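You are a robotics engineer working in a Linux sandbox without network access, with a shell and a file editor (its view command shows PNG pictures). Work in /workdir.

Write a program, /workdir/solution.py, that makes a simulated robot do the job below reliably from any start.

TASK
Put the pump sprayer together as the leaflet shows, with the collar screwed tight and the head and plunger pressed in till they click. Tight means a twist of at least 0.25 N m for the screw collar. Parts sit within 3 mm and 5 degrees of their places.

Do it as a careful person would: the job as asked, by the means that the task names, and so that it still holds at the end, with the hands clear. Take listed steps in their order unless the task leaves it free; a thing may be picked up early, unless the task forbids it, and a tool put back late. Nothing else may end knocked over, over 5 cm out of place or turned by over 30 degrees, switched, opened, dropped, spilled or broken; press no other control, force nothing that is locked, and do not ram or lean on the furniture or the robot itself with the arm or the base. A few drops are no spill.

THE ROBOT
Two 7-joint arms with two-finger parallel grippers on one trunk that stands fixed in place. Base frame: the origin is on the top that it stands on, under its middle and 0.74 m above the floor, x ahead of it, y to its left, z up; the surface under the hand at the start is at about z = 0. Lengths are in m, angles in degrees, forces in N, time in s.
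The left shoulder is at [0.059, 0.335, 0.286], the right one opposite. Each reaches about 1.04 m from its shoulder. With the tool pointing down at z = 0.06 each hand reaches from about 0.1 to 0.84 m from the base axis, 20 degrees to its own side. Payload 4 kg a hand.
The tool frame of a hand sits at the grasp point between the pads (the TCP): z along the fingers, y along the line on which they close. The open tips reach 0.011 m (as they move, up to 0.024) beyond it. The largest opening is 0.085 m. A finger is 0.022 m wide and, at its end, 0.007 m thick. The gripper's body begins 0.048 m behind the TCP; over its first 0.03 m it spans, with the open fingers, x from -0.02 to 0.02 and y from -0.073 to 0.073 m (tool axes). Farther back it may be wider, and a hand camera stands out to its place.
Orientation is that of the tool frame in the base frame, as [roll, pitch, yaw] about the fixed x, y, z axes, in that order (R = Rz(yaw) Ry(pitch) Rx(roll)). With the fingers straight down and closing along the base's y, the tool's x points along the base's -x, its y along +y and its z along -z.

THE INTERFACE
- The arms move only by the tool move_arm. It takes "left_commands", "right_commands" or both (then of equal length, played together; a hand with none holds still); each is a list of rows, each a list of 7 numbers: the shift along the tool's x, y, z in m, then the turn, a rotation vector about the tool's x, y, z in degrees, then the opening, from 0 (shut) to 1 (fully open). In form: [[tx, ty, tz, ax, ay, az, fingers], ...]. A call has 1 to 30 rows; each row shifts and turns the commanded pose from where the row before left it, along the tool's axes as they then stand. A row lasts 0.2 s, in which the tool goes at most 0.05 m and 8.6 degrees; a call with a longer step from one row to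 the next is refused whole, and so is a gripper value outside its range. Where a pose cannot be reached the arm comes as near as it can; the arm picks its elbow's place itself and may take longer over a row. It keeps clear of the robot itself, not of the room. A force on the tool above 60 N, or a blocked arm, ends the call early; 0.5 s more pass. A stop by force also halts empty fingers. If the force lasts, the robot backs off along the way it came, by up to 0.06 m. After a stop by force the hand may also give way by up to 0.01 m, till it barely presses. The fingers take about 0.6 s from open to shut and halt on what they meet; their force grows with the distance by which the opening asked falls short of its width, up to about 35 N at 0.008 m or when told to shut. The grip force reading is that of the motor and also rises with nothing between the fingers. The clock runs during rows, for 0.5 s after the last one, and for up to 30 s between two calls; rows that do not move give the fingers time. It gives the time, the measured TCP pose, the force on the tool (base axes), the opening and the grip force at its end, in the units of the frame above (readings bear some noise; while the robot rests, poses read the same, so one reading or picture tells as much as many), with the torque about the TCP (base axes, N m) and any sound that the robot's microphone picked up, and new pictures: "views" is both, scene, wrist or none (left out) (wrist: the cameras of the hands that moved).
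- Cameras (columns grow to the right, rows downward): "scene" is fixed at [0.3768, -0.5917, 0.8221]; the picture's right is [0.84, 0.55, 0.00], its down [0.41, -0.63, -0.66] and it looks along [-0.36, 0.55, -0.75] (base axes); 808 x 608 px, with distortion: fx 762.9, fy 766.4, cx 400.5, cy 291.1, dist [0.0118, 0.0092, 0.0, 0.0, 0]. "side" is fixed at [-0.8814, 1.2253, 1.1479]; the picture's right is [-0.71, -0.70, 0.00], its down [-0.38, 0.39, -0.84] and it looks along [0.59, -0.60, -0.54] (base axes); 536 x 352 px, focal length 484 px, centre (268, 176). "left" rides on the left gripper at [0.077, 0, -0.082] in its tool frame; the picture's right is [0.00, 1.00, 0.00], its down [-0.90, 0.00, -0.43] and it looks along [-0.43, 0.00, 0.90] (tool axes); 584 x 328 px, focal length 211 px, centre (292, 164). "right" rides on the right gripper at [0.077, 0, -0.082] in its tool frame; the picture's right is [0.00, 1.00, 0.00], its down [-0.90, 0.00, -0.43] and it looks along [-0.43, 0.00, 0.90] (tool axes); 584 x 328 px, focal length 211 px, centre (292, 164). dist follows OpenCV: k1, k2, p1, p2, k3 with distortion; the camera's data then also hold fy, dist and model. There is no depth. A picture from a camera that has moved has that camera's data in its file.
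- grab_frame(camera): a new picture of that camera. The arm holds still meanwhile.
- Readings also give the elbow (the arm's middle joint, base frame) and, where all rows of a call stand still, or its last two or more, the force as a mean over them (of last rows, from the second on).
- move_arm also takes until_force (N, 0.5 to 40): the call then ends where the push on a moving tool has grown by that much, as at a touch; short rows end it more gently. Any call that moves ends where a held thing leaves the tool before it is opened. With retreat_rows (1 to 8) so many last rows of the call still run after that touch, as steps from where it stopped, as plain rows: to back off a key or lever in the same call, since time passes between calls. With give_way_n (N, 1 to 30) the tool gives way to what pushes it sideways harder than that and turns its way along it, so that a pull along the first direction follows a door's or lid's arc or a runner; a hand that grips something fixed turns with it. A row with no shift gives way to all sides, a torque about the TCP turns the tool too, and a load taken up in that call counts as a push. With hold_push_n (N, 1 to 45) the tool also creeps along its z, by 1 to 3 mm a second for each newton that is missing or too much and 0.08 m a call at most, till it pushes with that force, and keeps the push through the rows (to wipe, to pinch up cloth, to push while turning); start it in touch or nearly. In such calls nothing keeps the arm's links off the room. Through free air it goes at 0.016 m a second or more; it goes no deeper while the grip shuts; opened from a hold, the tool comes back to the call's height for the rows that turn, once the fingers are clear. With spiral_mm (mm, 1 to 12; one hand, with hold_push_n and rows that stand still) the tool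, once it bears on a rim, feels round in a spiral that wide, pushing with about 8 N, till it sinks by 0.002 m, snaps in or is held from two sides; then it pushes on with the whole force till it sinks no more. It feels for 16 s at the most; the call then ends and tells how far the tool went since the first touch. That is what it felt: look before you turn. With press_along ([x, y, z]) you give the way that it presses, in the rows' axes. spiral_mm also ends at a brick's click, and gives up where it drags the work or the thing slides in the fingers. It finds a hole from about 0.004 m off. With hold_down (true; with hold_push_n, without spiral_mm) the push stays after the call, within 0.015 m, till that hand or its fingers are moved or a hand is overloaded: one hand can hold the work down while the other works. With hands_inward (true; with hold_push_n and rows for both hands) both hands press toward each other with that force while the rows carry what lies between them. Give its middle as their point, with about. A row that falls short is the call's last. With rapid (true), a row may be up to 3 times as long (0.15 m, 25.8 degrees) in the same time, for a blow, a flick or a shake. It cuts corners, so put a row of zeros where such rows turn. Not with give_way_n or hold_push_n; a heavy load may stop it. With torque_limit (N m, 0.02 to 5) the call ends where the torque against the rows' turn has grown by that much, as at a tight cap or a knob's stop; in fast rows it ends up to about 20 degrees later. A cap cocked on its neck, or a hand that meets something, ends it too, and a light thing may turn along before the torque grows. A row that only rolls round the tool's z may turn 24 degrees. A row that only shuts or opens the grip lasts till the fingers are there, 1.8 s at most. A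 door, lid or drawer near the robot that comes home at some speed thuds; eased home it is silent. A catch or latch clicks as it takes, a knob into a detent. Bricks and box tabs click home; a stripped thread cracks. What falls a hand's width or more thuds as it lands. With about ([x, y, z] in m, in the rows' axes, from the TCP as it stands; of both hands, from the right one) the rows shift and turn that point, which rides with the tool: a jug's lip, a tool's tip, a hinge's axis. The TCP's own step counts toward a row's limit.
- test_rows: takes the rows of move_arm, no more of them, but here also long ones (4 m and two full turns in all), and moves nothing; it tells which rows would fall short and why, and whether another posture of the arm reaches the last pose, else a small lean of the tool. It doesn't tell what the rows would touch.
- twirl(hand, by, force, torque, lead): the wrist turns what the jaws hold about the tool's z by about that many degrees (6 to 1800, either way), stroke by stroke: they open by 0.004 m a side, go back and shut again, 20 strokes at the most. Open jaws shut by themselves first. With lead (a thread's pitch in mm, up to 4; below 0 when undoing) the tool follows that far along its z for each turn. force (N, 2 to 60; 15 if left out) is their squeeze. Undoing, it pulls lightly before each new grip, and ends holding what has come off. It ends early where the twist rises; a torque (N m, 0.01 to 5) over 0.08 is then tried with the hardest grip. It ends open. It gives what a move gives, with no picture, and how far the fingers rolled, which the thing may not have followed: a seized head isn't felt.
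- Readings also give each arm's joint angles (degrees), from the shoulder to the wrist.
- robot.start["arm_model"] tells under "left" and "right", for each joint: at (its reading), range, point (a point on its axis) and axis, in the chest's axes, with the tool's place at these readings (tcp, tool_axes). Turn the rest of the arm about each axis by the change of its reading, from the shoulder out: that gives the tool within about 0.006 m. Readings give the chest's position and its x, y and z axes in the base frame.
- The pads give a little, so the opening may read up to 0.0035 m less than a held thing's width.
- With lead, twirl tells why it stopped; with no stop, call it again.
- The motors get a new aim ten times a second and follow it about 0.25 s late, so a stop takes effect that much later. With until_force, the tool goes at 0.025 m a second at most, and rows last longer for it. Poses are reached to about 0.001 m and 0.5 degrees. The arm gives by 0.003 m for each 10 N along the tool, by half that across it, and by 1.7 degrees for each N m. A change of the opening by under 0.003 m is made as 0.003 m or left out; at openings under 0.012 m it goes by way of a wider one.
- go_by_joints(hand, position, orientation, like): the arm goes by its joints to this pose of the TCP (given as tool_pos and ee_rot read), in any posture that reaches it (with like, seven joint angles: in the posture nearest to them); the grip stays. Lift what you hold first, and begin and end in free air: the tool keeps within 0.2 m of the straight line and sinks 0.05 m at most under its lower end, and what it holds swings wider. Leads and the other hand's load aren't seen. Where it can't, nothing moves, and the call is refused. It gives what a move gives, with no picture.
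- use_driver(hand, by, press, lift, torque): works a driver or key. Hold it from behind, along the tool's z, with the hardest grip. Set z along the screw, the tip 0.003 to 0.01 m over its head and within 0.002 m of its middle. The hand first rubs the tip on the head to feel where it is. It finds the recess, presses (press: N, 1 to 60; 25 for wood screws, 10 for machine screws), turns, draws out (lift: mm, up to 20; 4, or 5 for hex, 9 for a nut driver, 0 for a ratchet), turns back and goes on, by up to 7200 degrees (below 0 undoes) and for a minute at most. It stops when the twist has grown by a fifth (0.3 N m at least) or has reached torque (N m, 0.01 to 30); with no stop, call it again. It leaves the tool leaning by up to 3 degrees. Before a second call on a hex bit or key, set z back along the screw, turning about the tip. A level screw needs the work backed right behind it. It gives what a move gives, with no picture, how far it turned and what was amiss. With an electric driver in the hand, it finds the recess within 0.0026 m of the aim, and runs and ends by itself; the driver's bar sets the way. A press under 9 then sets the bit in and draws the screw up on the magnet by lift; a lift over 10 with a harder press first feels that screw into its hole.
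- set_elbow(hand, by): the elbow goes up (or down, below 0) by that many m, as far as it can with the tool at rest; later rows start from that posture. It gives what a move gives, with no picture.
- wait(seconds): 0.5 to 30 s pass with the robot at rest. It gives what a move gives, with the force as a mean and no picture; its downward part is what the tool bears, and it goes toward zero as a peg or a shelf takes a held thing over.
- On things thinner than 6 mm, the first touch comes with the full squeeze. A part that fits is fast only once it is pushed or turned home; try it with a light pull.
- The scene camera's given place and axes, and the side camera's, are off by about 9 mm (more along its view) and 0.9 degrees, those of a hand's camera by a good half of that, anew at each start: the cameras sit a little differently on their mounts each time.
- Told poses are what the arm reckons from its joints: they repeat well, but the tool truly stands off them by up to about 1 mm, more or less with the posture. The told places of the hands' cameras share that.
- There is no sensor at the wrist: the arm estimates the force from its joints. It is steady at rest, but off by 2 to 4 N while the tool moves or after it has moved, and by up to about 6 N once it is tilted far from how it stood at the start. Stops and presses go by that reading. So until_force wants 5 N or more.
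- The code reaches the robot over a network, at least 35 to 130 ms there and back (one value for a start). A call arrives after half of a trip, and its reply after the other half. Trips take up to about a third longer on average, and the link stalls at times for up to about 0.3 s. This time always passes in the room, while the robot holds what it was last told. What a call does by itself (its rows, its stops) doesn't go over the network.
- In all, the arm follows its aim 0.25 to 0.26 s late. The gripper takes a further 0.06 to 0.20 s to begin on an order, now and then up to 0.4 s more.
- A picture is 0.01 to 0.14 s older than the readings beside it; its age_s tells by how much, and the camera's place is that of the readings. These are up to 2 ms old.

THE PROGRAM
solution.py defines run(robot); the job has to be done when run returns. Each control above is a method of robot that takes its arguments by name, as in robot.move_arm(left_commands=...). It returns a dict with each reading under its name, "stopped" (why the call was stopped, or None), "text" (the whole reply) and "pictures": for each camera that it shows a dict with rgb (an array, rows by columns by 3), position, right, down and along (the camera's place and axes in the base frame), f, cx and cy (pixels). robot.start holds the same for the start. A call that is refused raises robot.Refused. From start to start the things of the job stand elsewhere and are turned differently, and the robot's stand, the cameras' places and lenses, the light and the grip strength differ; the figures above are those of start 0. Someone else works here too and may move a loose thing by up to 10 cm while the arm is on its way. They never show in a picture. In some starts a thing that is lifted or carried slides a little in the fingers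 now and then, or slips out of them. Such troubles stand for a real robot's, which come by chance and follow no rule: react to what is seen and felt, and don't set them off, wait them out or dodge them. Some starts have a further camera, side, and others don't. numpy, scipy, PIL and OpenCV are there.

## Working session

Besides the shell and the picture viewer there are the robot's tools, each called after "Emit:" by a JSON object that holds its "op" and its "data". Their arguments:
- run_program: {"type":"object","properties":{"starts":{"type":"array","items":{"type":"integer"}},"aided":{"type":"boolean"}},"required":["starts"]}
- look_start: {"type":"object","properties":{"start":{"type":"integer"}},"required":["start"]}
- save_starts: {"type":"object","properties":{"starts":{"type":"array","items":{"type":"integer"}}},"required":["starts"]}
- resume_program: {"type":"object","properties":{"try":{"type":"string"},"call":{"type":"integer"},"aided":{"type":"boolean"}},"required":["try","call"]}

Start 0 reads:
time: 0.0
left_tool_pos: [0.4105, 0.5783, 0.3713]
left_ee_rot: [180.0, 0.1, 180.0]
left_force: [0.0, 0.0, 0.0]
left_wrist_torque: [0.0, 0.0, 0.0]
left_gripper_width: 0.0853
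left_grip_force: 0.0
left_joint angles: [-13.3, 16.7, 31.7, 76.8, -8.8, 88.9, -136.0]
left_elbow: [0.1802, 0.365, 0.6879]
right_tool_pos: [0.3746, 0.0303, 0.2898]
right_ee_rot: [180.0, 0.0, 180.0]
right_force: [0.0, 0.0, 0.0]
right_wrist_torque: [0.0, 0.0, 0.0]
right_gripper_width: 0.0853
right_grip_force: 0.0
right_joint angles: [50.5, 24.1, 2.7, 78.9, -1.1, 77.1, 132.3]
right_elbow: [0.1739, -0.2008, 0.67]
chest position: [0.0, -0.0, 0.2858]
chest axes: [[1.0, -0.0002, 0.0], [0.0002, 1.0, 0.0], [0.0, 0.0, 1.0]]
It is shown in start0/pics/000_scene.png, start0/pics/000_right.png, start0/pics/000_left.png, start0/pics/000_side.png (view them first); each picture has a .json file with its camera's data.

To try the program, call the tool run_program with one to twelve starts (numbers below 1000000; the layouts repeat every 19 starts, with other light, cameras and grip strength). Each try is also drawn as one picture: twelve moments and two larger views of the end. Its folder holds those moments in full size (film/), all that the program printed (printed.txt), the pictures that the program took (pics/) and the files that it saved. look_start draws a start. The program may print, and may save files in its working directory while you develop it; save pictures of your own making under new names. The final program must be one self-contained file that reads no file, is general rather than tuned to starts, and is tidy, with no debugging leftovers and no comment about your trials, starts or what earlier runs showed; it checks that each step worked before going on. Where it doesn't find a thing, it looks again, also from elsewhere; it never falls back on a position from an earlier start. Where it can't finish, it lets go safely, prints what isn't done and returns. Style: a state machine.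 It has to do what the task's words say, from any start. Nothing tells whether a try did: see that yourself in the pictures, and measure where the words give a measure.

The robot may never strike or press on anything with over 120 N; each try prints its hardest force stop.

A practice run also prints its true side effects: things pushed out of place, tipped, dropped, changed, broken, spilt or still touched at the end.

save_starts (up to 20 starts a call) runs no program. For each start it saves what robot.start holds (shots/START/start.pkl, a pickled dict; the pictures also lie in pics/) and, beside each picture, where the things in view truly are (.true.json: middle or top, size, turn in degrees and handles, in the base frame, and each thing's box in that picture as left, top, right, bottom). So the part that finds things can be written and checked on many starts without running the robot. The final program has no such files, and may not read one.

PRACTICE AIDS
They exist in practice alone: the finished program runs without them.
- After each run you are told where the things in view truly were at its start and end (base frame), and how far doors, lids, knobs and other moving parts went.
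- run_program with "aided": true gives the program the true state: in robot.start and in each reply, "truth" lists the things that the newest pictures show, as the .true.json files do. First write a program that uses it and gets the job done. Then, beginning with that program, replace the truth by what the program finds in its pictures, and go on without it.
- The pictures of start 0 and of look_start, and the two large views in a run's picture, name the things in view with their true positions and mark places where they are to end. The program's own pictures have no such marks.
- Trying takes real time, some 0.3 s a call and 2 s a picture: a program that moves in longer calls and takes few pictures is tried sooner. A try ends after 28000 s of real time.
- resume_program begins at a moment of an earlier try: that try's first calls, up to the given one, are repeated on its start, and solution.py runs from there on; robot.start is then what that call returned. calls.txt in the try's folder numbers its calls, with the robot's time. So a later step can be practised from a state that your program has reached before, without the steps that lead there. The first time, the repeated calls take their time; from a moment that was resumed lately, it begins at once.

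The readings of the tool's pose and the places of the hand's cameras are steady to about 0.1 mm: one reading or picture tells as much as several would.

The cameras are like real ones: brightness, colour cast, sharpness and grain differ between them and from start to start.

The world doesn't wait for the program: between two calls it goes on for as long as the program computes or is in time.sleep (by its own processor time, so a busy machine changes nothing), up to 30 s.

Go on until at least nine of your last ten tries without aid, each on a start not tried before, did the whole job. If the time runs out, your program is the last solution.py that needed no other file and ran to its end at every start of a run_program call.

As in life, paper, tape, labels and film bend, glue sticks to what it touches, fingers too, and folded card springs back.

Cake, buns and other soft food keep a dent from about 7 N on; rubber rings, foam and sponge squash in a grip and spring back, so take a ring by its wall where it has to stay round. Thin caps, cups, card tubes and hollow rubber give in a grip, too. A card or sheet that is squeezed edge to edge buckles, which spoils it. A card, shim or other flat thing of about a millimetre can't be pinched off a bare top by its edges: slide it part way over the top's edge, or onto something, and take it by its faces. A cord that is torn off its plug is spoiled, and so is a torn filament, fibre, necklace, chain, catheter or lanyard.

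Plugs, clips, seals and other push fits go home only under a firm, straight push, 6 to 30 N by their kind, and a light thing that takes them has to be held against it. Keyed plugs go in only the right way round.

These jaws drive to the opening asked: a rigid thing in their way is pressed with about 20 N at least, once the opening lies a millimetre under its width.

```bash
cd /workdir; ls -laR . | head -50; cat start0/pics/*.json; nproc; python3 -c "import sys, cv2, numpy, scipy; print(sys.version, cv2.__version__, numpy.__version__, scipy.__version__)"
```

```text
.:
total 16
drwxr-xr-x  4 agent agent 4096 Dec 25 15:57 .
drwxr-xr-x 22 root  root  4096 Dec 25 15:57 ..
drwxr-xr-x  2 agent agent 4096 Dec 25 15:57 pics
drwxr-xr-x  3 agent agent 4096 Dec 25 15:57 start0

./pics:
total 8
drwxr-xr-x 2 agent agent 4096 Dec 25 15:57 .
drwxr-xr-x 4 agent agent 4096 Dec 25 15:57 ..

./start0:
total 12
drwxr-xr-x 3 agent agent 4096 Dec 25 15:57 .
drwxr-xr-x 4 agent agent 4096 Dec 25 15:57 ..
drwxr-xr-x 2 agent agent 4096 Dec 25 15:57 pics

./start0/pics:
total 1692
drwxr-xr-x 2 agent agent   4096 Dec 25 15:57 .
drwxr-xr-x 3 agent agent   4096 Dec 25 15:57 ..
-rw-r--r-- 1 agent agent    195 Jan  1  1970 000_left.json
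-rw-r--r-- 1 agent agent 221328 Jan  1  1970 000_left.png
-rw-r--r-- 1 agent agent    195 Jan  1  1970 000_right.json
-rw-r--r-- 1 agent agent 317544 Jan  1  1970 000_right.png
-rw-r--r-- 1 agent agent    269 Jan  1  1970 000_scene.json
-rw-r--r-- 1 agent agent 781830 Jan  1  1970 000_scene.png
-rw-r--r-- 1 agent agent    199 Jan  1  1970 000_side.json
-rw-r--r-- 1 agent agent 378616 Jan  1  1970 000_side.png
{"position": [0.3341, 0.5781, 0.4528], "right": [-0.0012, 1.0, 0.0007], "down": [0.9021, 0.0008, 0.4314], "along": [0.4314, 0.0012, -0.9021], "f": 211.3, "cx": 292.0, "cy": 164.0, "age_s": 0.034}{"position": [0.2982, 0.0307, 0.3716], "right": [-0.0019, 1.0, 0.0011], "down": [0.9027, 0.0012, 0.4302], "along": [0.4302, 0.0018, -0.9027], "f": 211.3, "cx": 292.0, "cy": 164.0, "age_s": 0.036}{"position": [0.3768, -0.5917, 0.8221], "right": [0.8376, 0.5463, 0.0], "down": [0.4102, -0.6289, -0.6605], "along": [-0.3608, 0.5532, -0.7509], "f": 762.9, "cx": 400.5, "cy": 291.1, "fy": 766.4, "dist": [0.0118, 0.0092, 0.0, 0.0, 0], "model": "radial", "age_s": 0.023}{"position": [-0.8814, 1.2253, 1.1479], "right": [-0.7104, -0.7038, 0.0], "down": [-0.3813, 0.385, -0.8405], "along": [0.5915, -0.5971, -0.5419], "f": 483.6, "cx": 268.0, "cy": 176.0, "age_s": 0.044}2
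3.13.15 (main, Aug  5 2026, 12:25:43) [GCC 15.3.0] 4.12.0 2.3.5 1.16.1
```

View /workdir/start0/pics/000_scene.png

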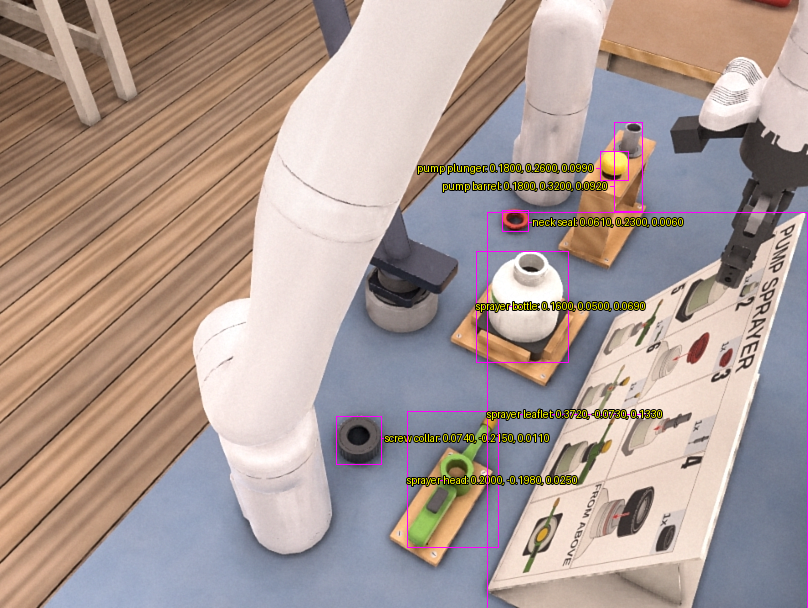

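View /workdir/start0/pics/000_right.png

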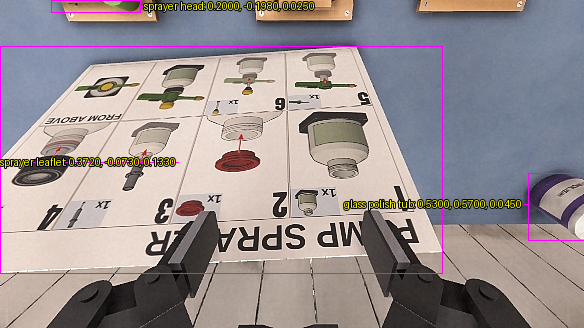

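View /workdir/start0/pics/000_left.png

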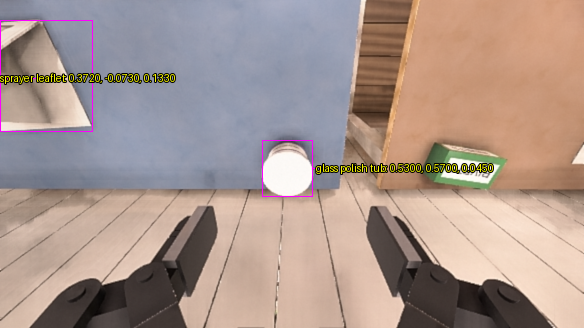

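View /workdir/start0/pics/000_side.png

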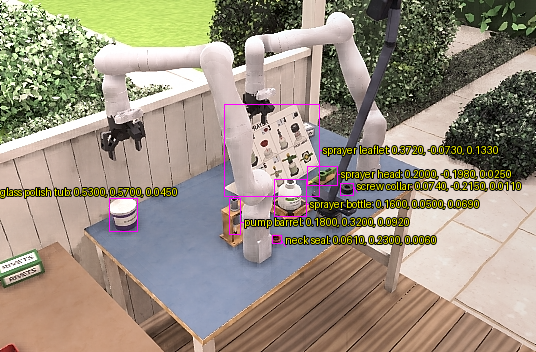

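Emit:
{"op": "save_starts", "data": {"starts": [0,1,2,3,4,5,6,7,8,9,10,11,12,13,14,15,16,17,18]}}

```text
shots/0: start.pkl, pics/000_scene.true.json, pics/000_right.true.json, pics/000_left.true.json, pics/000_side.true.json
shots/1: start.pkl, pics/000_scene.true.json, pics/000_right.true.json, pics/000_left.true.json, pics/000_side.true.json
shots/2: start.pkl, pics/000_scene.true.json, pics/000_right.true.json, pics/000_left.true.json, pics/000_side.true.json
shots/3: start.pkl, pics/000_scene.true.json, pics/000_right.true.json, pics/000_left.true.json, pics/000_side.true.json
shots/4: start.pkl, pics/000_scene.true.json, pics/000_right.true.json, pics/000_left.true.json, pics/000_side.true.json
shots/5: start.pkl, pics/000_scene.true.json, pics/000_right.true.json, pics/000_left.true.json, pics/000_side.true.json
shots/6: start.pkl, pics/000_scene.true.json, pics/000_right.true.json, pics/000_left.true.json, pics/000_side.true.json
shots/7: start.pkl, pics/000_scene.true.json, pics/000_right.true.json, pics/000_left.true.json, pics/000_side.true.json
shots/8: start.pkl, pics/000_scene.true.json, pics/000_right.true.json, pics/000_left.true.json, pics/000_side.true.json
shots/9: start.pkl, pics/000_scene.true.json, pics/000_right.true.json, pics/000_left.true.json, pics/000_side.true.json
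shots/10: start.pkl, pics/000_scene.true.json, pics/000_right.true.json, pics/000_left.true.json, pics/000_side.true.json
shots/11: start.pkl, pics/000_scene.true.json, pics/000_right.true.json, pics/000_left.true.json, pics/000_side.true.json
shots/12: start.pkl, pics/000_scene.true.json, pics/000_right.true.json, pics/000_left.true.json, pics/000_side.true.json
shots/13: start.pkl, pics/000_scene.true.json, pics/000_right.true.json, pics/000_left.true.json, pics/000_side.true.json
shots/14: start.pkl, pics/000_scene.true.json, pics/000_right.true.json, pics/000_left.true.json, pics/000_side.true.json
shots/15: start.pkl, pics/000_scene.true.json, pics/000_right.true.json, pics/000_left.true.json, pics/000_side.true.json
shots/16: start.pkl, pics/000_scene.true.json, pics/000_right.true.json, pics/000_left.true.json, pics/000_side.true.json
shots/17: start.pkl, pics/000_scene.true.json, pics/000_right.true.json, pics/000_left.true.json, pics/000_side.true.json
shots/18: start.pkl, pics/000_scene.true.json, pics/000_right.true.json, pics/000_left.true.json, pics/000_side.true.json
```

```bash
cd /workdir; ls -la shots/0 shots/0/pics; cat shots/0/pics/000_scene.true.json; echo; python3 -c "
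import pickle
s=pickle.load(open('shots/0/start.pkl','rb'))
for k,v in s.items():
    if k=='pictures':
        for c,p in v.items(): print(c,{a:(b if a!='rgb' else b.shape) for a,b in p.items()})
    else: print(k,':',v)
"
```

```text
shots/0:
total 3132
drwxr-xr-x  3 agent agent    4096 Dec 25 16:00 .
drwxr-xr-x 21 agent agent    4096 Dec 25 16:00 ..
drwxr-xr-x  2 agent agent    4096 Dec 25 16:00 pics
-rw-r--r--  1 agent agent 3194242 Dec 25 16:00 start.pkl

shots/0/pics:
total 1704
drwxr-xr-x 2 agent agent   4096 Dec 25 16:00 .
drwxr-xr-x 3 agent agent   4096 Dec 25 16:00 ..
-rw-r--r-- 1 agent agent    195 Jan  1  1970 000_left.json
-rw-r--r-- 1 agent agent 228017 Jan  1  1970 000_left.png
-rw-r--r-- 1 agent agent   1223 Jan  1  1970 000_left.true.json
-rw-r--r-- 1 agent agent    195 Jan  1  1970 000_right.json
-rw-r--r-- 1 agent agent 322274 Jan  1  1970 000_right.png
-rw-r--r-- 1 agent agent   1249 Jan  1  1970 000_right.true.json
-rw-r--r-- 1 agent agent    269 Jan  1  1970 000_scene.json
-rw-r--r-- 1 agent agent 785380 Jan  1  1970 000_scene.png
-rw-r--r-- 1 agent agent   1372 Jan  1  1970 000_scene.true.json
-rw-r--r-- 1 agent agent    199 Jan  1  1970 000_side.json
-rw-r--r-- 1 agent agent 360554 Jan  1  1970 000_side.png
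-rw-r--r-- 1 agent agent   1372 Jan  1  1970 000_side.true.json
{"time_s": 0.0, "things": [{"name": "neck seal", "centre": [0.061, 0.23, 0.006], "size": [0.041, 0.041, 0.012], "yaw": -125.0, "tilt": 0, "foot_top_z": [0.0, 0.012], "box": [502, 210, 528, 231]}, {"name": "pump barrel", "centre": [0.18, 0.32, 0.092], "size": [0.04, 0.04, 0.156], "yaw": -90.0, "tilt": 0, "foot_top_z": [0.014, 0.17], "box": [614, 122, 642, 211]}, {"name": "screw collar", "centre": [0.074, -0.215, 0.011], "size": [0.053, 0.053, 0.022], "yaw": -102.0, "tilt": 0, "foot_top_z": [0.0, 0.022], "box": [336, 416, 381, 464]}, {"name": "sprayer head", "centre": [0.2, -0.198, 0.025], "size": [0.188, 0.038, 0.031], "yaw": -90.0, "tilt": 0, "foot_top_z": [0.009, 0.04], "box": [407, 411, 498, 547]}, {"name": "pump plunger", "centre": [0.18, 0.26, 0.099], "size": [0.034, 0.034, 0.118], "yaw": -90.0, "tilt": 0, "foot_top_z": [0.04, 0.158], "box": [600, 151, 628, 180]}, {"name": "sprayer leaflet", "centre": [0.372, -0.073, 0.133], "size": [0.42, 0.193, 0.265], "yaw": -87.0, "tilt": 0, "foot_top_z": [0.0, 0.265], "box": [487, 212, 807, 612]}, {"name": "sprayer bottle", "centre": [0.16, 0.05, 0.069], "size": [0.096, 0.096, 0.12], "yaw": -90.0, "tilt": 0, "foot_top_z": [0.009, 0.129], "box": [476, 251, 568, 362]}, {"name": "glass polish tub", "centre": [0.53, 0.57, 0.045], "size": [0.099, 0.099, 0.09], "yaw": -72.0, "tilt": 0, "foot_top_z": [0.0, 0.09]}]}
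stopped : None
text : time: 0.0
left_tool_pos: [0.4105, 0.5783, 0.3713]
left_ee_rot: [180.0, 0.1, 180.0]
left_force: [0.0, 0.0, 0.0]
left_wrist_torque: [0.0, 0.0, 0.0]
left_gripper_width: 0.0853
left_grip_force: 0.0
left_joint angles: [-13.3, 16.7, 31.7, 76.8, -8.8, 88.9, -136.0]
left_elbow: [0.1802, 0.365, 0.6879]
right_tool_pos: [0.3746, 0.0303, 0.2898]
right_ee_rot: [180.0, 0.0, 180.0]
right_force: [0.0, 0.0, 0.0]
right_wrist_torque: [0.0, 0.0, 0.0]
right_gripper_width: 0.0853
right_grip_force: 0.0
right_joint angles: [50.5, 24.1, 2.7, 78.9, -1.1, 77.1, 132.3]
right_elbow: [0.1739, -0.2008, 0.67]
chest position: [0.0, -0.0, 0.2858]
chest axes: [[1.0, -0.0002, 0.0], [0.0002, 1.0, 0.0], [0.0, 0.0, 1.0]]
time : 0.0
left_tool_pos : [0.4105, 0.5783, 0.3713]
left_ee_rot : [180.0, 0.1, 180.0]
left_force : [0.0, 0.0, 0.0]
left_wrist_torque : [0.0, 0.0, 0.0]
left_gripper_width : 0.0853
left_grip_force : 0.0
left_joint angles : [-13.3, 16.7, 31.7, 76.8, -8.8, 88.9, -136.0]
left_elbow : [0.1802, 0.365, 0.6879]
right_tool_pos : [0.3746, 0.0303, 0.2898]
right_ee_rot : [180.0, 0.0, 180.0]
right_force : [0.0, 0.0, 0.0]
right_wrist_torque : [0.0, 0.0, 0.0]
right_gripper_width : 0.0853
right_grip_force : 0.0
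right_joint angles : [50.5, 24.1, 2.7, 78.9, -1.1, 77.1, 132.3]
right_elbow : [0.1739, -0.2008, 0.67]
chest position : [0.0, -0.0, 0.2858]
chest axes : [[1.0, -0.0002, 0.0], [0.0002, 1.0, 0.0], [0.0, 0.0, 1.0]]
scene {'position': array([ 0.3768, -0.5917,  0.8221]), 'right': array([0.8376, 0.5463, 0.    ]), 'down': array([ 0.4102, -0.6289, -0.6605]), 'along': array([-0.3608,  0.5532, -0.7509]), 'f': 762.9, 'cx': 400.5, 'cy': 291.1, 'fy': 766.4, 'dist': array([0.0118, 0.0092, 0.    , 0.    , 0.    ]), 'model': 'radial', 'age_s': 0.023, 'rgb': (608, 808, 3)}
right {'position': array([0.2982, 0.0307, 0.3716]), 'right': array([-0.0019,  1.    ,  0.0011]), 'down': array([0.9027, 0.0012, 0.4302]), 'along': array([ 0.4302,  0.0018, -0.9027]), 'f': 211.3, 'cx': 292.0, 'cy': 164.0, 'age_s': 0.036, 'rgb': (328, 584, 3)}
left {'position': array([0.3341, 0.5781, 0.4528]), 'right': array([-1.2e-03,  1.0e+00,  7.0e-04]), 'down': array([9.021e-01, 8.000e-04, 4.314e-01]), 'along': array([ 0.4314,  0.0012, -0.9021]), 'f': 211.3, 'cx': 292.0, 'cy': 164.0, 'age_s': 0.034, 'rgb': (328, 584, 3)}
side {'position': array([-0.8814,  1.2253,  1.1479]), 'right': array([-0.7104, -0.7038,  0.    ]), 'down': array([-0.3813,  0.385 , -0.8405]), 'along': array([ 0.5915, -0.5971, -0.5419]), 'f': 483.6, 'cx': 268.0, 'cy': 176.0, 'age_s': 0.044, 'rgb': (352, 536, 3)}
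arm_model : {'left': {'at': [-13.3, 16.73, 31.7, 76.78, -8.77, 88.87, -135.95], 'range': [[-175.0, 175.0], [-126.0, 126.0], [-175.0, 175.0], [2.0, 145.0], [-175.0, 175.0], [-117.0, 117.0], [-175.0, 175.0]], 'point': [[0.06, 0.33, -0.1283], [0.0588, 0.3352, 0.0], [0.1162, 0.3554, 0.2015], [0.1795, 0.3648, 0.402], [0.3336, 0.5052, 0.397], [0.4098, 0.5787, 0.395], [0.4101, 0.5785, 0.2275]], 'axis': [[0.0, 0.0, -1.0], [-0.2301, 0.9732, 0.0], [0.2801, 0.0662, 0.9577], [-0.6855, 0.7122, 0.1512], [0.7183, 0.6955, -0.0193], [-0.6956, 0.7184, -0.0012], [0.0012, -0.0006, -1.0]], 'slides': [False, False, False, False, False, False, False], 'tcp': [0.4103, 0.5784, 0.0855], 'tool_axes': [[-1.0, -0.0004, -0.0012], [-0.0004, 1.0, -0.0006], [0.0012, -0.0006, -1.0]]}, 'right': {'at': [50.45, 24.06, 2.7, 78.9, -1.12, 77.07, 132.32], 'range': [[-175.0, 175.0], [-126.0, 126.0], [-175.0, 175.0], [2.0, 145.0], [-175.0, 175.0], [-117.0, 117.0], [-175.0, 175.0]], 'point': [[0.06, -0.33, -0.1283], [0.0641, -0.3334, 0.0], [0.1237, -0.2713, 0.1921], [0.1736, -0.2009, 0.3841], [0.3055, -0.0463, 0.3373], [0.3748, 0.0302, 0.3136], [0.3746, 0.0303, 0.1462]], 'axis': [[0.0, 0.0, 1.0], [-0.7711, 0.6367, 0.0], [-0.2596, -0.3144, -0.9131], [-0.7428, 0.6692, -0.0192], [-0.6555, -0.7212, 0.2238], [-0.74, 0.6726, -0.0001], [0.0, 0.0002, 1.0]], 'slides': [False, False, False, False, False, False, False], 'tcp': [0.3746, 0.0302, 0.0041], 'tool_axes': [[-1.0, -0.0009, 0.0], [-0.0009, 1.0, -0.0002], [0.0, -0.0002, -1.0]]}}
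```

```bash
cd /workdir; python3 -c "
import json,pickle
for i in range(19):
    s=pickle.load(open(f'shots/{i}/start.pkl','rb'))
    t=json.load(open(f'shots/{i}/pics/000_scene.true.json'))
    print('---',i, s['left_tool_pos'],s['left_ee_rot'],s['right_tool_pos'],s['right_ee_rot'],list(s['pictures']), s['pictures']['scene']['position'], s['pictures']['scene']['f'], s['pictures']['right']['f'], s['chest position'])
    for th in sorted(t['things'],key=lambda a:a['name']):
        print('   ',th['name'],th['centre'],th['size'],th['yaw'],th['tilt'],th['foot_top_z'], 'box' in th, {k:v for k,v in th.items() if k not in ('name','centre','size','yaw','tilt','foot_top_z','box')} or '')
"
python3 -c "
import cv2,numpy as np
ims=[cv2.imread(f'/workdir/shots/{i}/pics/000_scene.png') for i in range(19)]
print([i.shape for i in ims])
import os; os.makedirs('/workdir/v',exist_ok=True)
for k in range(0,19,6):
    g=ims[k:k+6]
    while len(g)<6: g.append(np.zeros_like(g[0]))
    g=[cv2.resize(x,(666,500)) for x in g]
    cv2.imwrite(f'/workdir/v/sc{k}.png',np.vstack([np.hstack(g[:3]),np.hstack(g[3:])]))
"
```

```text
--- 0 [0.4105, 0.5783, 0.3713] [180.0, 0.1, 180.0] [0.3746, 0.0303, 0.2898] [180.0, 0.0, 180.0] ['scene', 'right', 'left', 'side'] [ 0.3768 -0.5917  0.8221] 762.9 211.3 [0.0, -0.0, 0.2858]
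    glass polish tub [0.53, 0.57, 0.045] [0.099, 0.099, 0.09] -72.0 0 [0.0, 0.09] False 
    neck seal [0.061, 0.23, 0.006] [0.041, 0.041, 0.012] -125.0 0 [0.0, 0.012] True 
    pump barrel [0.18, 0.32, 0.092] [0.04, 0.04, 0.156] -90.0 0 [0.014, 0.17] True 
    pump plunger [0.18, 0.26, 0.099] [0.034, 0.034, 0.118] -90.0 0 [0.04, 0.158] True 
    screw collar [0.074, -0.215, 0.011] [0.053, 0.053, 0.022] -102.0 0 [0.0, 0.022] True 
    sprayer bottle [0.16, 0.05, 0.069] [0.096, 0.096, 0.12] -90.0 0 [0.009, 0.129] True 
    sprayer head [0.2, -0.198, 0.025] [0.188, 0.038, 0.031] -90.0 0 [0.009, 0.04] True 
    sprayer leaflet [0.372, -0.073, 0.133] [0.42, 0.193, 0.265] -87.0 0 [0.0, 0.265] True 
--- 1 [0.3416, 0.1577, 0.4001] [180.0, 0.0, 180.0] [0.3551, -0.1242, 0.3836] [180.0, 0.0, 180.0] ['scene', 'right', 'left', 'side'] [0.1772 0.5876 0.7853] 751.0 211.3 [0.0001, -0.0001, 0.2859]
    neck seal [0.095, 0.188, 0.006] [0.041, 0.041, 0.012] -88.0 0 [0.0, 0.012] True 
    pump barrel [0.23, 0.27, 0.092] [0.04, 0.04, 0.156] -90.0 0 [0.014, 0.17] True 
    pump plunger [0.23, 0.21, 0.099] [0.034, 0.034, 0.118] -90.0 0 [0.04, 0.158] True 
    screw collar [0.131, -0.245, 0.011] [0.053, 0.053, 0.022] -59.0 0 [0.0, 0.022] True 
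    sprayer bottle [0.21, 0.0, 0.069] [0.096, 0.096, 0.12] -90.0 0 [0.009, 0.129] True 
    sprayer head [0.25, -0.248, 0.025] [0.188, 0.038, 0.031] -90.0 0 [0.009, 0.04] True 
    sprayer leaflet [0.476, -0.063, 0.133] [0.42, 0.193, 0.265] -97.0 0 [0.0, 0.265] True 
--- 2 [0.3462, 0.3027, 0.4051] [-180.0, 0.0, 180.0] [0.3638, -0.0955, 0.3943] [-180.0, 0.0, -180.0] ['scene', 'right', 'left', 'side'] [0.6131 0.2464 0.8899] 838.7 211.3 [0.0, 0.0, 0.2859]
    neck seal [0.111, 0.189, 0.006] [0.041, 0.041, 0.012] -61.0 0 [0.0, 0.012] True 
    pump barrel [0.23, 0.27, 0.092] [0.04, 0.04, 0.156] -90.0 0 [0.014, 0.17] True 
    pump plunger [0.23, 0.21, 0.099] [0.034, 0.034, 0.118] -90.0 0 [0.04, 0.158] True 
    screw collar [0.132, -0.137, 0.011] [0.053, 0.053, 0.022] -85.0 0 [0.0, 0.022] True 
    sprayer bottle [0.21, 0.0, 0.069] [0.096, 0.096, 0.12] -90.0 0 [0.009, 0.129] True 
    sprayer head [0.25, -0.248, 0.025] [0.188, 0.038, 0.031] -90.0 0 [0.009, 0.04] True 
    sprayer leaflet [0.483, -0.043, 0.133] [0.42, 0.193, 0.265] -74.0 0 [0.0, 0.265] True 
--- 3 [0.492, 0.2997, 0.3146] [-179.9, 0.0, -180.0] [0.3668, -0.0826, 0.4087] [-180.0, 0.0, -180.0] ['scene', 'right', 'left', 'side'] [ 0.7784 -0.0101  0.8794] 768.3 211.3 [0.0, -0.0, 0.2858]
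    glass polish tub [0.58, 0.52, 0.045] [0.099, 0.099, 0.09] -72.0 0 [0.0, 0.09] False 
    neck seal [0.215, 0.111, 0.006] [0.041, 0.041, 0.012] -83.0 0 [0.0, 0.012] True 
    pump barrel [0.23, 0.27, 0.092] [0.04, 0.04, 0.156] -90.0 0 [0.014, 0.17] True 
    pump plunger [0.23, 0.21, 0.099] [0.034, 0.034, 0.118] -90.0 0 [0.04, 0.158] True 
    screw collar [0.162, -0.128, 0.011] [0.053, 0.053, 0.022] -128.0 0 [0.0, 0.022] True 
    sprayer bottle [0.21, 0.0, 0.069] [0.096, 0.096, 0.12] -90.0 0 [0.009, 0.129] True 
    sprayer head [0.25, -0.248, 0.025] [0.188, 0.038, 0.031] -90.0 0 [0.009, 0.04] True 
    sprayer leaflet [0.472, -0.028, 0.133] [0.42, 0.193, 0.265] -99.0 0 [0.0, 0.265] True 
--- 4 [0.4783, 0.4054, 0.3598] [180.0, 0.0, -180.0] [0.4527, -0.0797, 0.3691] [180.0, 0.0, -180.0] ['scene', 'right', 'left', 'side'] [-0.3397 -1.2892  1.2239] 838.7 211.3 [-0.0001, 0.0001, 0.2858]
    glass polish tub [0.58, 0.52, 0.045] [0.099, 0.099, 0.09] -72.0 0 [0.0, 0.09] True 
    neck seal [0.162, 0.144, 0.006] [0.041, 0.041, 0.012] -112.0 0 [0.0, 0.012] True 
    pump barrel [0.23, 0.27, 0.092] [0.04, 0.04, 0.156] -90.0 0 [0.014, 0.17] True 
    pump plunger [0.23, 0.21, 0.099] [0.034, 0.034, 0.118] -90.0 0 [0.04, 0.158] True 
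    screw collar [0.011, -0.11, 0.011] [0.053, 0.053, 0.022] -68.0 0 [0.0, 0.022] True 
    sprayer bottle [0.21, 0.0, 0.069] [0.096, 0.096, 0.12] -90.0 0 [0.009, 0.129] True 
    sprayer head [0.25, -0.248, 0.025] [0.188, 0.038, 0.031] -90.0 0 [0.009, 0.04] True 
    sprayer leaflet [0.501, -0.122, 0.133] [0.42, 0.193, 0.265] -81.0 0 [0.0, 0.265] True 
--- 5 [0.4058, 0.2163, 0.3778] [-179.9, 0.1, 180.0] [0.3694, -0.0706, 0.3695] [180.0, 0.0, -180.0] ['scene', 'right', 'left', 'side'] [-0.3306  0.4249  0.8195] 753.5 211.3 [0.0, -0.0, 0.2859]
    neck seal [0.032, 0.084, 0.006] [0.041, 0.041, 0.012] -73.0 0 [0.0, 0.012] True 
    pump barrel [0.23, 0.27, 0.092] [0.04, 0.04, 0.156] -90.0 0 [0.014, 0.17] True 
    pump plunger [0.23, 0.21, 0.099] [0.034, 0.034, 0.118] -90.0 0 [0.04, 0.158] True 
    screw collar [0.072, -0.177, 0.011] [0.053, 0.053, 0.022] -78.0 0 [0.0, 0.022] True 
    sprayer bottle [0.21, 0.0, 0.069] [0.096, 0.096, 0.12] -90.0 0 [0.009, 0.129] True 
    sprayer head [0.25, -0.248, 0.025] [0.188, 0.038, 0.031] -90.0 0 [0.009, 0.04] True 
    sprayer leaflet [0.443, 0.076, 0.133] [0.42, 0.193, 0.265] -91.0 0 [0.0, 0.265] True 
--- 6 [0.4117, 0.2041, 0.3324] [180.0, 0.0, -180.0] [0.3665, -0.0827, 0.3828] [-180.0, 0.0, -179.9] ['scene', 'right', 'left', 'side'] [-0.1774 -0.4672  0.8627] 723.9 211.3 [-0.0, -0.0, 0.2858]
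    neck seal [0.095, 0.065, 0.006] [0.041, 0.041, 0.012] -108.0 0 [0.0, 0.012] True 
    pump barrel [0.23, 0.27, 0.092] [0.04, 0.04, 0.156] -90.0 0 [0.014, 0.17] True 
    pump plunger [0.23, 0.21, 0.099] [0.034, 0.034, 0.118] -90.0 0 [0.04, 0.158] True 
    screw collar [0.103, -0.151, 0.011] [0.053, 0.053, 0.022] -61.0 0 [0.0, 0.022] True 
    sprayer bottle [0.21, 0.0, 0.069] [0.096, 0.096, 0.12] -90.0 0 [0.009, 0.129] True 
    sprayer head [0.25, -0.248, 0.025] [0.188, 0.038, 0.031] -90.0 0 [0.009, 0.04] True 
    sprayer leaflet [0.447, 0.098, 0.133] [0.42, 0.193, 0.265] -98.0 0 [0.0, 0.265] True 
--- 7 [0.3937, 0.2383, 0.3203] [180.0, 0.1, 180.0] [0.4371, -0.1426, 0.338] [180.0, 0.0, 179.9] ['scene', 'right', 'left', 'side'] [-0.6706 -0.9208  1.3024] 838.7 211.3 [0.0001, -0.0, 0.2858]
    glass polish tub [0.58, 0.52, 0.045] [0.099, 0.099, 0.09] -72.0 0 [0.0, 0.09] True 
    neck seal [0.212, 0.108, 0.006] [0.041, 0.041, 0.012] -67.0 0 [0.0, 0.012] True 
    pump barrel [0.23, 0.27, 0.092] [0.04, 0.04, 0.156] -90.0 0 [0.014, 0.17] True 
    pump plunger [0.23, 0.21, 0.099] [0.034, 0.034, 0.118] -90.0 0 [0.04, 0.158] True 
    screw collar [0.013, -0.108, 0.011] [0.053, 0.053, 0.022] -66.0 0 [0.0, 0.022] True 
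    sprayer bottle [0.21, 0.0, 0.069] [0.096, 0.096, 0.12] -90.0 0 [0.009, 0.129] True 
    sprayer head [0.25, -0.248, 0.025] [0.188, 0.038, 0.031] -90.0 0 [0.009, 0.04] True 
    sprayer leaflet [0.481, 0.056, 0.133] [0.42, 0.193, 0.265] -101.0 0 [0.0, 0.265] True 
--- 8 [0.3514, 0.297, 0.3992] [-180.0, 0.1, 179.9] [0.3732, -0.0482, 0.39] [-180.0, 0.0, 179.9] ['scene', 'right', 'left', 'side'] [ 0.9933 -0.0143  1.084 ] 838.7 211.3 [-0.0002, -0.0001, 0.2857]
    neck seal [0.081, 0.244, 0.006] [0.041, 0.041, 0.012] -93.0 0 [0.0, 0.012] True 
    pump barrel [0.23, 0.27, 0.092] [0.04, 0.04, 0.156] -90.0 0 [0.014, 0.17] True 
    pump plunger [0.23, 0.21, 0.099] [0.034, 0.034, 0.118] -90.0 0 [0.04, 0.158] True 
    screw collar [0.089, -0.197, 0.011] [0.053, 0.053, 0.022] -69.0 0 [0.0, 0.022] True 
    sprayer bottle [0.21, 0.0, 0.069] [0.096, 0.096, 0.12] -90.0 0 [0.009, 0.129] True 
    sprayer head [0.25, -0.248, 0.025] [0.188, 0.038, 0.031] -90.0 0 [0.009, 0.04] True 
    sprayer leaflet [0.467, -0.084, 0.133] [0.42, 0.193, 0.265] -70.0 0 [0.0, 0.265] True 
--- 9 [0.5373, 0.081, 0.3521] [180.0, 0.0, 179.9] [0.3746, -0.2667, 0.3641] [-180.0, 0.0, -180.0] ['scene', 'right', 'left', 'side'] [-0.22   -0.6313  0.8251] 716.9 211.3 [-0.0, 0.0001, 0.2857]
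    neck seal [0.145, 0.13, 0.006] [0.041, 0.041, 0.012] -110.0 0 [0.0, 0.012] True 
    pump barrel [0.23, 0.17, 0.092] [0.04, 0.04, 0.156] -90.0 0 [0.014, 0.17] True 
    pump plunger [0.23, 0.11, 0.099] [0.034, 0.034, 0.118] -90.0 0 [0.04, 0.158] True 
    screw collar [0.036, -0.176, 0.011] [0.053, 0.053, 0.022] -91.0 0 [0.0, 0.022] True 
    sprayer bottle [0.21, -0.1, 0.069] [0.096, 0.096, 0.12] -90.0 0 [0.009, 0.129] True 
    sprayer head [0.25, -0.348, 0.025] [0.188, 0.038, 0.031] -90.0 0 [0.009, 0.04] True 
    sprayer leaflet [0.503, -0.011, 0.133] [0.42, 0.193, 0.265] -98.0 0 [0.0, 0.265] True 
--- 10 [0.4695, 0.2742, 0.3688] [-180.0, 0.0, -180.0] [0.366, -0.0863, 0.3798] [180.0, 0.1, -180.0] ['scene', 'right', 'left', 'side'] [-0.1869  0.4354  0.8937] 662.7 211.3 [-0.0001, 0.0, 0.2858]
    glass polish tub [0.58, 0.52, 0.045] [0.099, 0.099, 0.09] -72.0 0 [0.0, 0.09] True 
    neck seal [0.139, 0.11, 0.006] [0.041, 0.041, 0.012] -58.0 0 [0.0, 0.012] True 
    pump barrel [0.23, 0.27, 0.092] [0.04, 0.04, 0.156] -90.0 0 [0.014, 0.17] True 
    pump plunger [0.23, 0.21, 0.099] [0.034, 0.034, 0.118] -90.0 0 [0.04, 0.158] True 
    screw collar [0.11, -0.227, 0.011] [0.053, 0.053, 0.022] -52.0 0 [0.0, 0.022] True 
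    sprayer bottle [0.21, 0.0, 0.069] [0.096, 0.096, 0.12] -90.0 0 [0.009, 0.129] True 
    sprayer head [0.25, -0.248, 0.025] [0.188, 0.038, 0.031] -90.0 0 [0.009, 0.04] True 
    sprayer leaflet [0.531, 0.068, 0.133] [0.42, 0.193, 0.265] -90.0 0 [0.0, 0.265] True 
--- 11 [0.2927, 0.236, 0.4182] [180.0, 0.0, -180.0] [0.374, -0.0373, 0.3293] [-180.0, 0.0, -180.0] ['scene', 'right', 'left', 'side'] [-0.2531  0.3929  0.8214] 838.7 211.3 [-0.0001, 0.0001, 0.2858]
    neck seal [0.168, 0.168, 0.006] [0.041, 0.041, 0.012] -108.0 0 [0.0, 0.012] True 
    pump barrel [0.23, 0.27, 0.092] [0.04, 0.04, 0.156] -90.0 0 [0.014, 0.17] True 
    pump plunger [0.23, 0.21, 0.099] [0.034, 0.034, 0.118] -90.0 0 [0.04, 0.158] True 
    screw collar [0.129, -0.101, 0.011] [0.053, 0.053, 0.022] -94.0 0 [0.0, 0.022] True 
    sprayer bottle [0.21, 0.0, 0.069] [0.096, 0.096, 0.12] -90.0 0 [0.009, 0.129] True 
    sprayer head [0.25, -0.248, 0.025] [0.188, 0.038, 0.031] -90.0 0 [0.009, 0.04] True 
    sprayer leaflet [0.404, -0.103, 0.133] [0.42, 0.193, 0.265] -90.0 0 [0.0, 0.265] True 
--- 12 [0.3862, 0.2491, 0.3216] [179.9, 0.0, -180.0] [0.3634, -0.0964, 0.3759] [180.0, -0.2, 179.9] ['scene', 'right', 'left', 'side'] [-0.2779  0.3063  0.9064] 725.1 211.3 [-0.0001, -0.0001, 0.2858]
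    glass polish tub [0.58, 0.52, 0.045] [0.099, 0.099, 0.09] -72.0 0 [0.0, 0.09] False 
    neck seal [0.054, 0.111, 0.006] [0.041, 0.041, 0.012] -81.0 0 [0.0, 0.012] True 
    pump barrel [0.23, 0.27, 0.092] [0.04, 0.04, 0.156] -90.0 0 [0.014, 0.17] True 
    pump plunger [0.23, 0.21, 0.099] [0.034, 0.034, 0.118] -90.0 0 [0.04, 0.158] True 
    screw collar [0.034, -0.103, 0.011] [0.053, 0.053, 0.022] -82.0 0 [0.0, 0.022] True 
    sprayer bottle [0.21, 0.0, 0.069] [0.096, 0.096, 0.12] -90.0 0 [0.009, 0.129] True 
    sprayer head [0.25, -0.248, 0.025] [0.188, 0.038, 0.031] -90.0 0 [0.009, 0.04] True 
    sprayer leaflet [0.452, -0.031, 0.133] [0.42, 0.193, 0.265] -74.0 0 [0.0, 0.265] True 
--- 13 [0.3825, 0.2549, 0.3584] [180.0, 0.0, 179.9] [0.3642, -0.0917, 0.3695] [180.0, -0.2, 179.9] ['scene', 'right', 'left', 'side'] [-0.4639  0.266   0.6806] 738.5 211.3 [0.0001, 0.0, 0.2859]
    neck seal [0.115, 0.158, 0.006] [0.041, 0.041, 0.012] -56.0 0 [0.0, 0.012] True 
    pump barrel [0.23, 0.27, 0.092] [0.04, 0.04, 0.156] -90.0 0 [0.014, 0.17] True 
    pump plunger [0.23, 0.21, 0.099] [0.034, 0.034, 0.118] -90.0 0 [0.04, 0.158] True 
    screw collar [0.167, -0.179, 0.011] [0.053, 0.053, 0.022] -122.0 0 [0.0, 0.022] True 
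    sprayer bottle [0.21, 0.0, 0.069] [0.096, 0.096, 0.12] -90.0 0 [0.009, 0.129] True 
    sprayer head [0.25, -0.248, 0.025] [0.188, 0.038, 0.031] -90.0 0 [0.009, 0.04] True 
    sprayer leaflet [0.482, 0.116, 0.133] [0.42, 0.193, 0.265] -72.0 0 [0.0, 0.265] True 
--- 14 [0.4245, 0.3399, 0.3162] [179.9, 0.1, -180.0] [0.3746, -0.0237, 0.3487] [180.0, -0.1, 180.0] ['scene', 'right', 'left', 'side'] [-1.1256 -1.2144  1.4423] 838.7 211.3 [0.0001, -0.0, 0.2858]
    glass polish tub [0.58, 0.52, 0.045] [0.099, 0.099, 0.09] -72.0 0 [0.0, 0.09] True 
    neck seal [0.13, 0.23, 0.006] [0.041, 0.041, 0.012] -97.0 0 [0.0, 0.012] True 
    pump barrel [0.23, 0.27, 0.092] [0.04, 0.04, 0.156] -90.0 0 [0.014, 0.17] True 
    pump plunger [0.23, 0.21, 0.099] [0.034, 0.034, 0.118] -90.0 0 [0.04, 0.158] True 
    screw collar [0.111, -0.144, 0.011] [0.053, 0.053, 0.022] -113.0 0 [0.0, 0.022] True 
    sprayer bottle [0.21, 0.0, 0.069] [0.096, 0.096, 0.12] -90.0 0 [0.009, 0.129] True 
    sprayer head [0.25, -0.248, 0.025] [0.188, 0.038, 0.031] -90.0 0 [0.009, 0.04] True 
    sprayer leaflet [0.394, 0.057, 0.133] [0.42, 0.193, 0.265] -90.0 0 [0.0, 0.265] True 
--- 15 [0.4229, 0.1806, 0.3543] [180.0, 0.0, 180.0] [0.3523, -0.1301, 0.3717] [-180.0, 0.0, -179.9] ['scene', 'right', 'left', 'side'] [-0.1898  0.48    0.8031] 794.9 211.3 [-0.0001, -0.0, 0.2857]
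    glass polish tub [0.58, 0.47, 0.045] [0.099, 0.099, 0.09] -72.0 0 [0.0, 0.09] False 
    neck seal [0.152, 0.093, 0.006] [0.041, 0.041, 0.012] -56.0 0 [0.0, 0.012] True 
    pump barrel [0.23, 0.22, 0.092] [0.04, 0.04, 0.156] -90.0 0 [0.014, 0.17] True 
    pump plunger [0.23, 0.16, 0.099] [0.034, 0.034, 0.118] -90.0 0 [0.04, 0.158] True 
    screw collar [0.05, -0.132, 0.011] [0.053, 0.053, 0.022] -96.0 0 [0.0, 0.022] True 
    sprayer bottle [0.21, -0.05, 0.069] [0.096, 0.096, 0.12] -90.0 0 [0.009, 0.129] True 
    sprayer head [0.25, -0.298, 0.025] [0.188, 0.038, 0.031] -90.0 0 [0.009, 0.04] True 
    sprayer leaflet [0.418, -0.058, 0.133] [0.42, 0.193, 0.265] -81.0 0 [0.0, 0.265] True 
--- 16 [0.4562, 0.295, 0.3387] [-179.8, -0.2, -179.7] [0.3728, -0.0517, 0.3952] [180.0, 0.0, 180.0] ['scene', 'right', 'left', 'side'] [ 1.0006 -0.0656  1.1289] 838.7 211.3 [0.0001, -0.0, 0.2858]
    glass polish tub [0.58, 0.52, 0.045] [0.099, 0.099, 0.09] -72.0 0 [0.0, 0.09] True 
    neck seal [0.038, 0.217, 0.006] [0.041, 0.041, 0.012] -113.0 0 [0.0, 0.012] True 
    pump barrel [0.23, 0.27, 0.092] [0.04, 0.04, 0.156] -90.0 0 [0.014, 0.17] True 
    pump plunger [0.23, 0.21, 0.099] [0.034, 0.034, 0.118] -90.0 0 [0.04, 0.158] True 
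    screw collar [0.034, -0.193, 0.011] [0.053, 0.053, 0.022] -76.0 0 [0.0, 0.022] True 
    sprayer bottle [0.21, 0.0, 0.069] [0.096, 0.096, 0.12] -90.0 0 [0.009, 0.129] True 
    sprayer head [0.25, -0.248, 0.025] [0.188, 0.038, 0.031] -90.0 0 [0.009, 0.04] True 
    sprayer leaflet [0.451, -0.062, 0.133] [0.42, 0.193, 0.265] -73.0 0 [0.0, 0.265] True 
--- 17 [0.3958, 0.2351, 0.3253] [-180.0, 0.1, 180.0] [0.4528, -0.0784, 0.3452] [-180.0, -0.1, -180.0] ['scene', 'right', 'left', 'side'] [-0.2826  0.257   0.8167] 699.5 211.3 [0.0001, -0.0, 0.2858]
    glass polish tub [0.58, 0.52, 0.045] [0.099, 0.099, 0.09] -72.0 0 [0.0, 0.09] False 
    neck seal [0.141, 0.185, 0.006] [0.041, 0.041, 0.012] -93.0 0 [0.0, 0.012] True 
    pump barrel [0.23, 0.27, 0.092] [0.04, 0.04, 0.156] -90.0 0 [0.014, 0.17] True 
    pump plunger [0.23, 0.21, 0.099] [0.034, 0.034, 0.118] -90.0 0 [0.04, 0.158] True 
    screw collar [0.166, -0.161, 0.011] [0.053, 0.053, 0.022] -62.0 0 [0.0, 0.022] True 
    sprayer bottle [0.21, 0.0, 0.069] [0.096, 0.096, 0.12] -90.0 0 [0.009, 0.129] True 
    sprayer head [0.25, -0.248, 0.025] [0.188, 0.038, 0.031] -90.0 0 [0.009, 0.04] True 
    sprayer leaflet [0.479, -0.026, 0.133] [0.42, 0.193, 0.265] -71.0 0 [0.0, 0.265] True 
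--- 18 [0.4762, 0.4074, 0.3704] [-180.0, 0.0, 179.9] [0.374, -0.0391, 0.3366] [180.0, 0.0, 180.0] ['scene', 'right', 'left', 'side'] [1.1563 0.0318 1.0496] 838.7 211.3 [0.0001, 0.0001, 0.2856]
    glass polish tub [0.58, 0.52, 0.045] [0.099, 0.099, 0.09] -72.0 0 [0.0, 0.09] False 
    neck seal [0.039, 0.197, 0.006] [0.041, 0.041, 0.012] -101.0 0 [0.0, 0.012] True 
    pump barrel [0.23, 0.27, 0.092] [0.04, 0.04, 0.156] -90.0 0 [0.014, 0.17] True 
    pump plunger [0.23, 0.21, 0.099] [0.034, 0.034, 0.118] -90.0 0 [0.04, 0.158] True 
    screw collar [0.089, -0.16, 0.011] [0.053, 0.053, 0.022] -78.0 0 [0.0, 0.022] True 
    sprayer bottle [0.21, 0.0, 0.069] [0.096, 0.096, 0.12] -90.0 0 [0.009, 0.129] True 
    sprayer head [0.25, -0.248, 0.025] [0.188, 0.038, 0.031] -90.0 0 [0.009, 0.04] True 
    sprayer leaflet [0.453, 0.074, 0.133] [0.42, 0.193, 0.265] -109.0 0 [0.0, 0.265] True 
[(608, 808, 3), (608, 808, 3), (608, 808, 3), (608, 808, 3), (608, 808, 3), (608, 808, 3), (608, 808, 3), (608, 808, 3), (608, 808, 3), (608, 808, 3), (608, 808, 3), (608, 808, 3), (608, 808, 3), (608, 808, 3), (608, 808, 3), (608, 808, 3), (608, 808, 3), (608, 808, 3), (608, 808, 3)]
```

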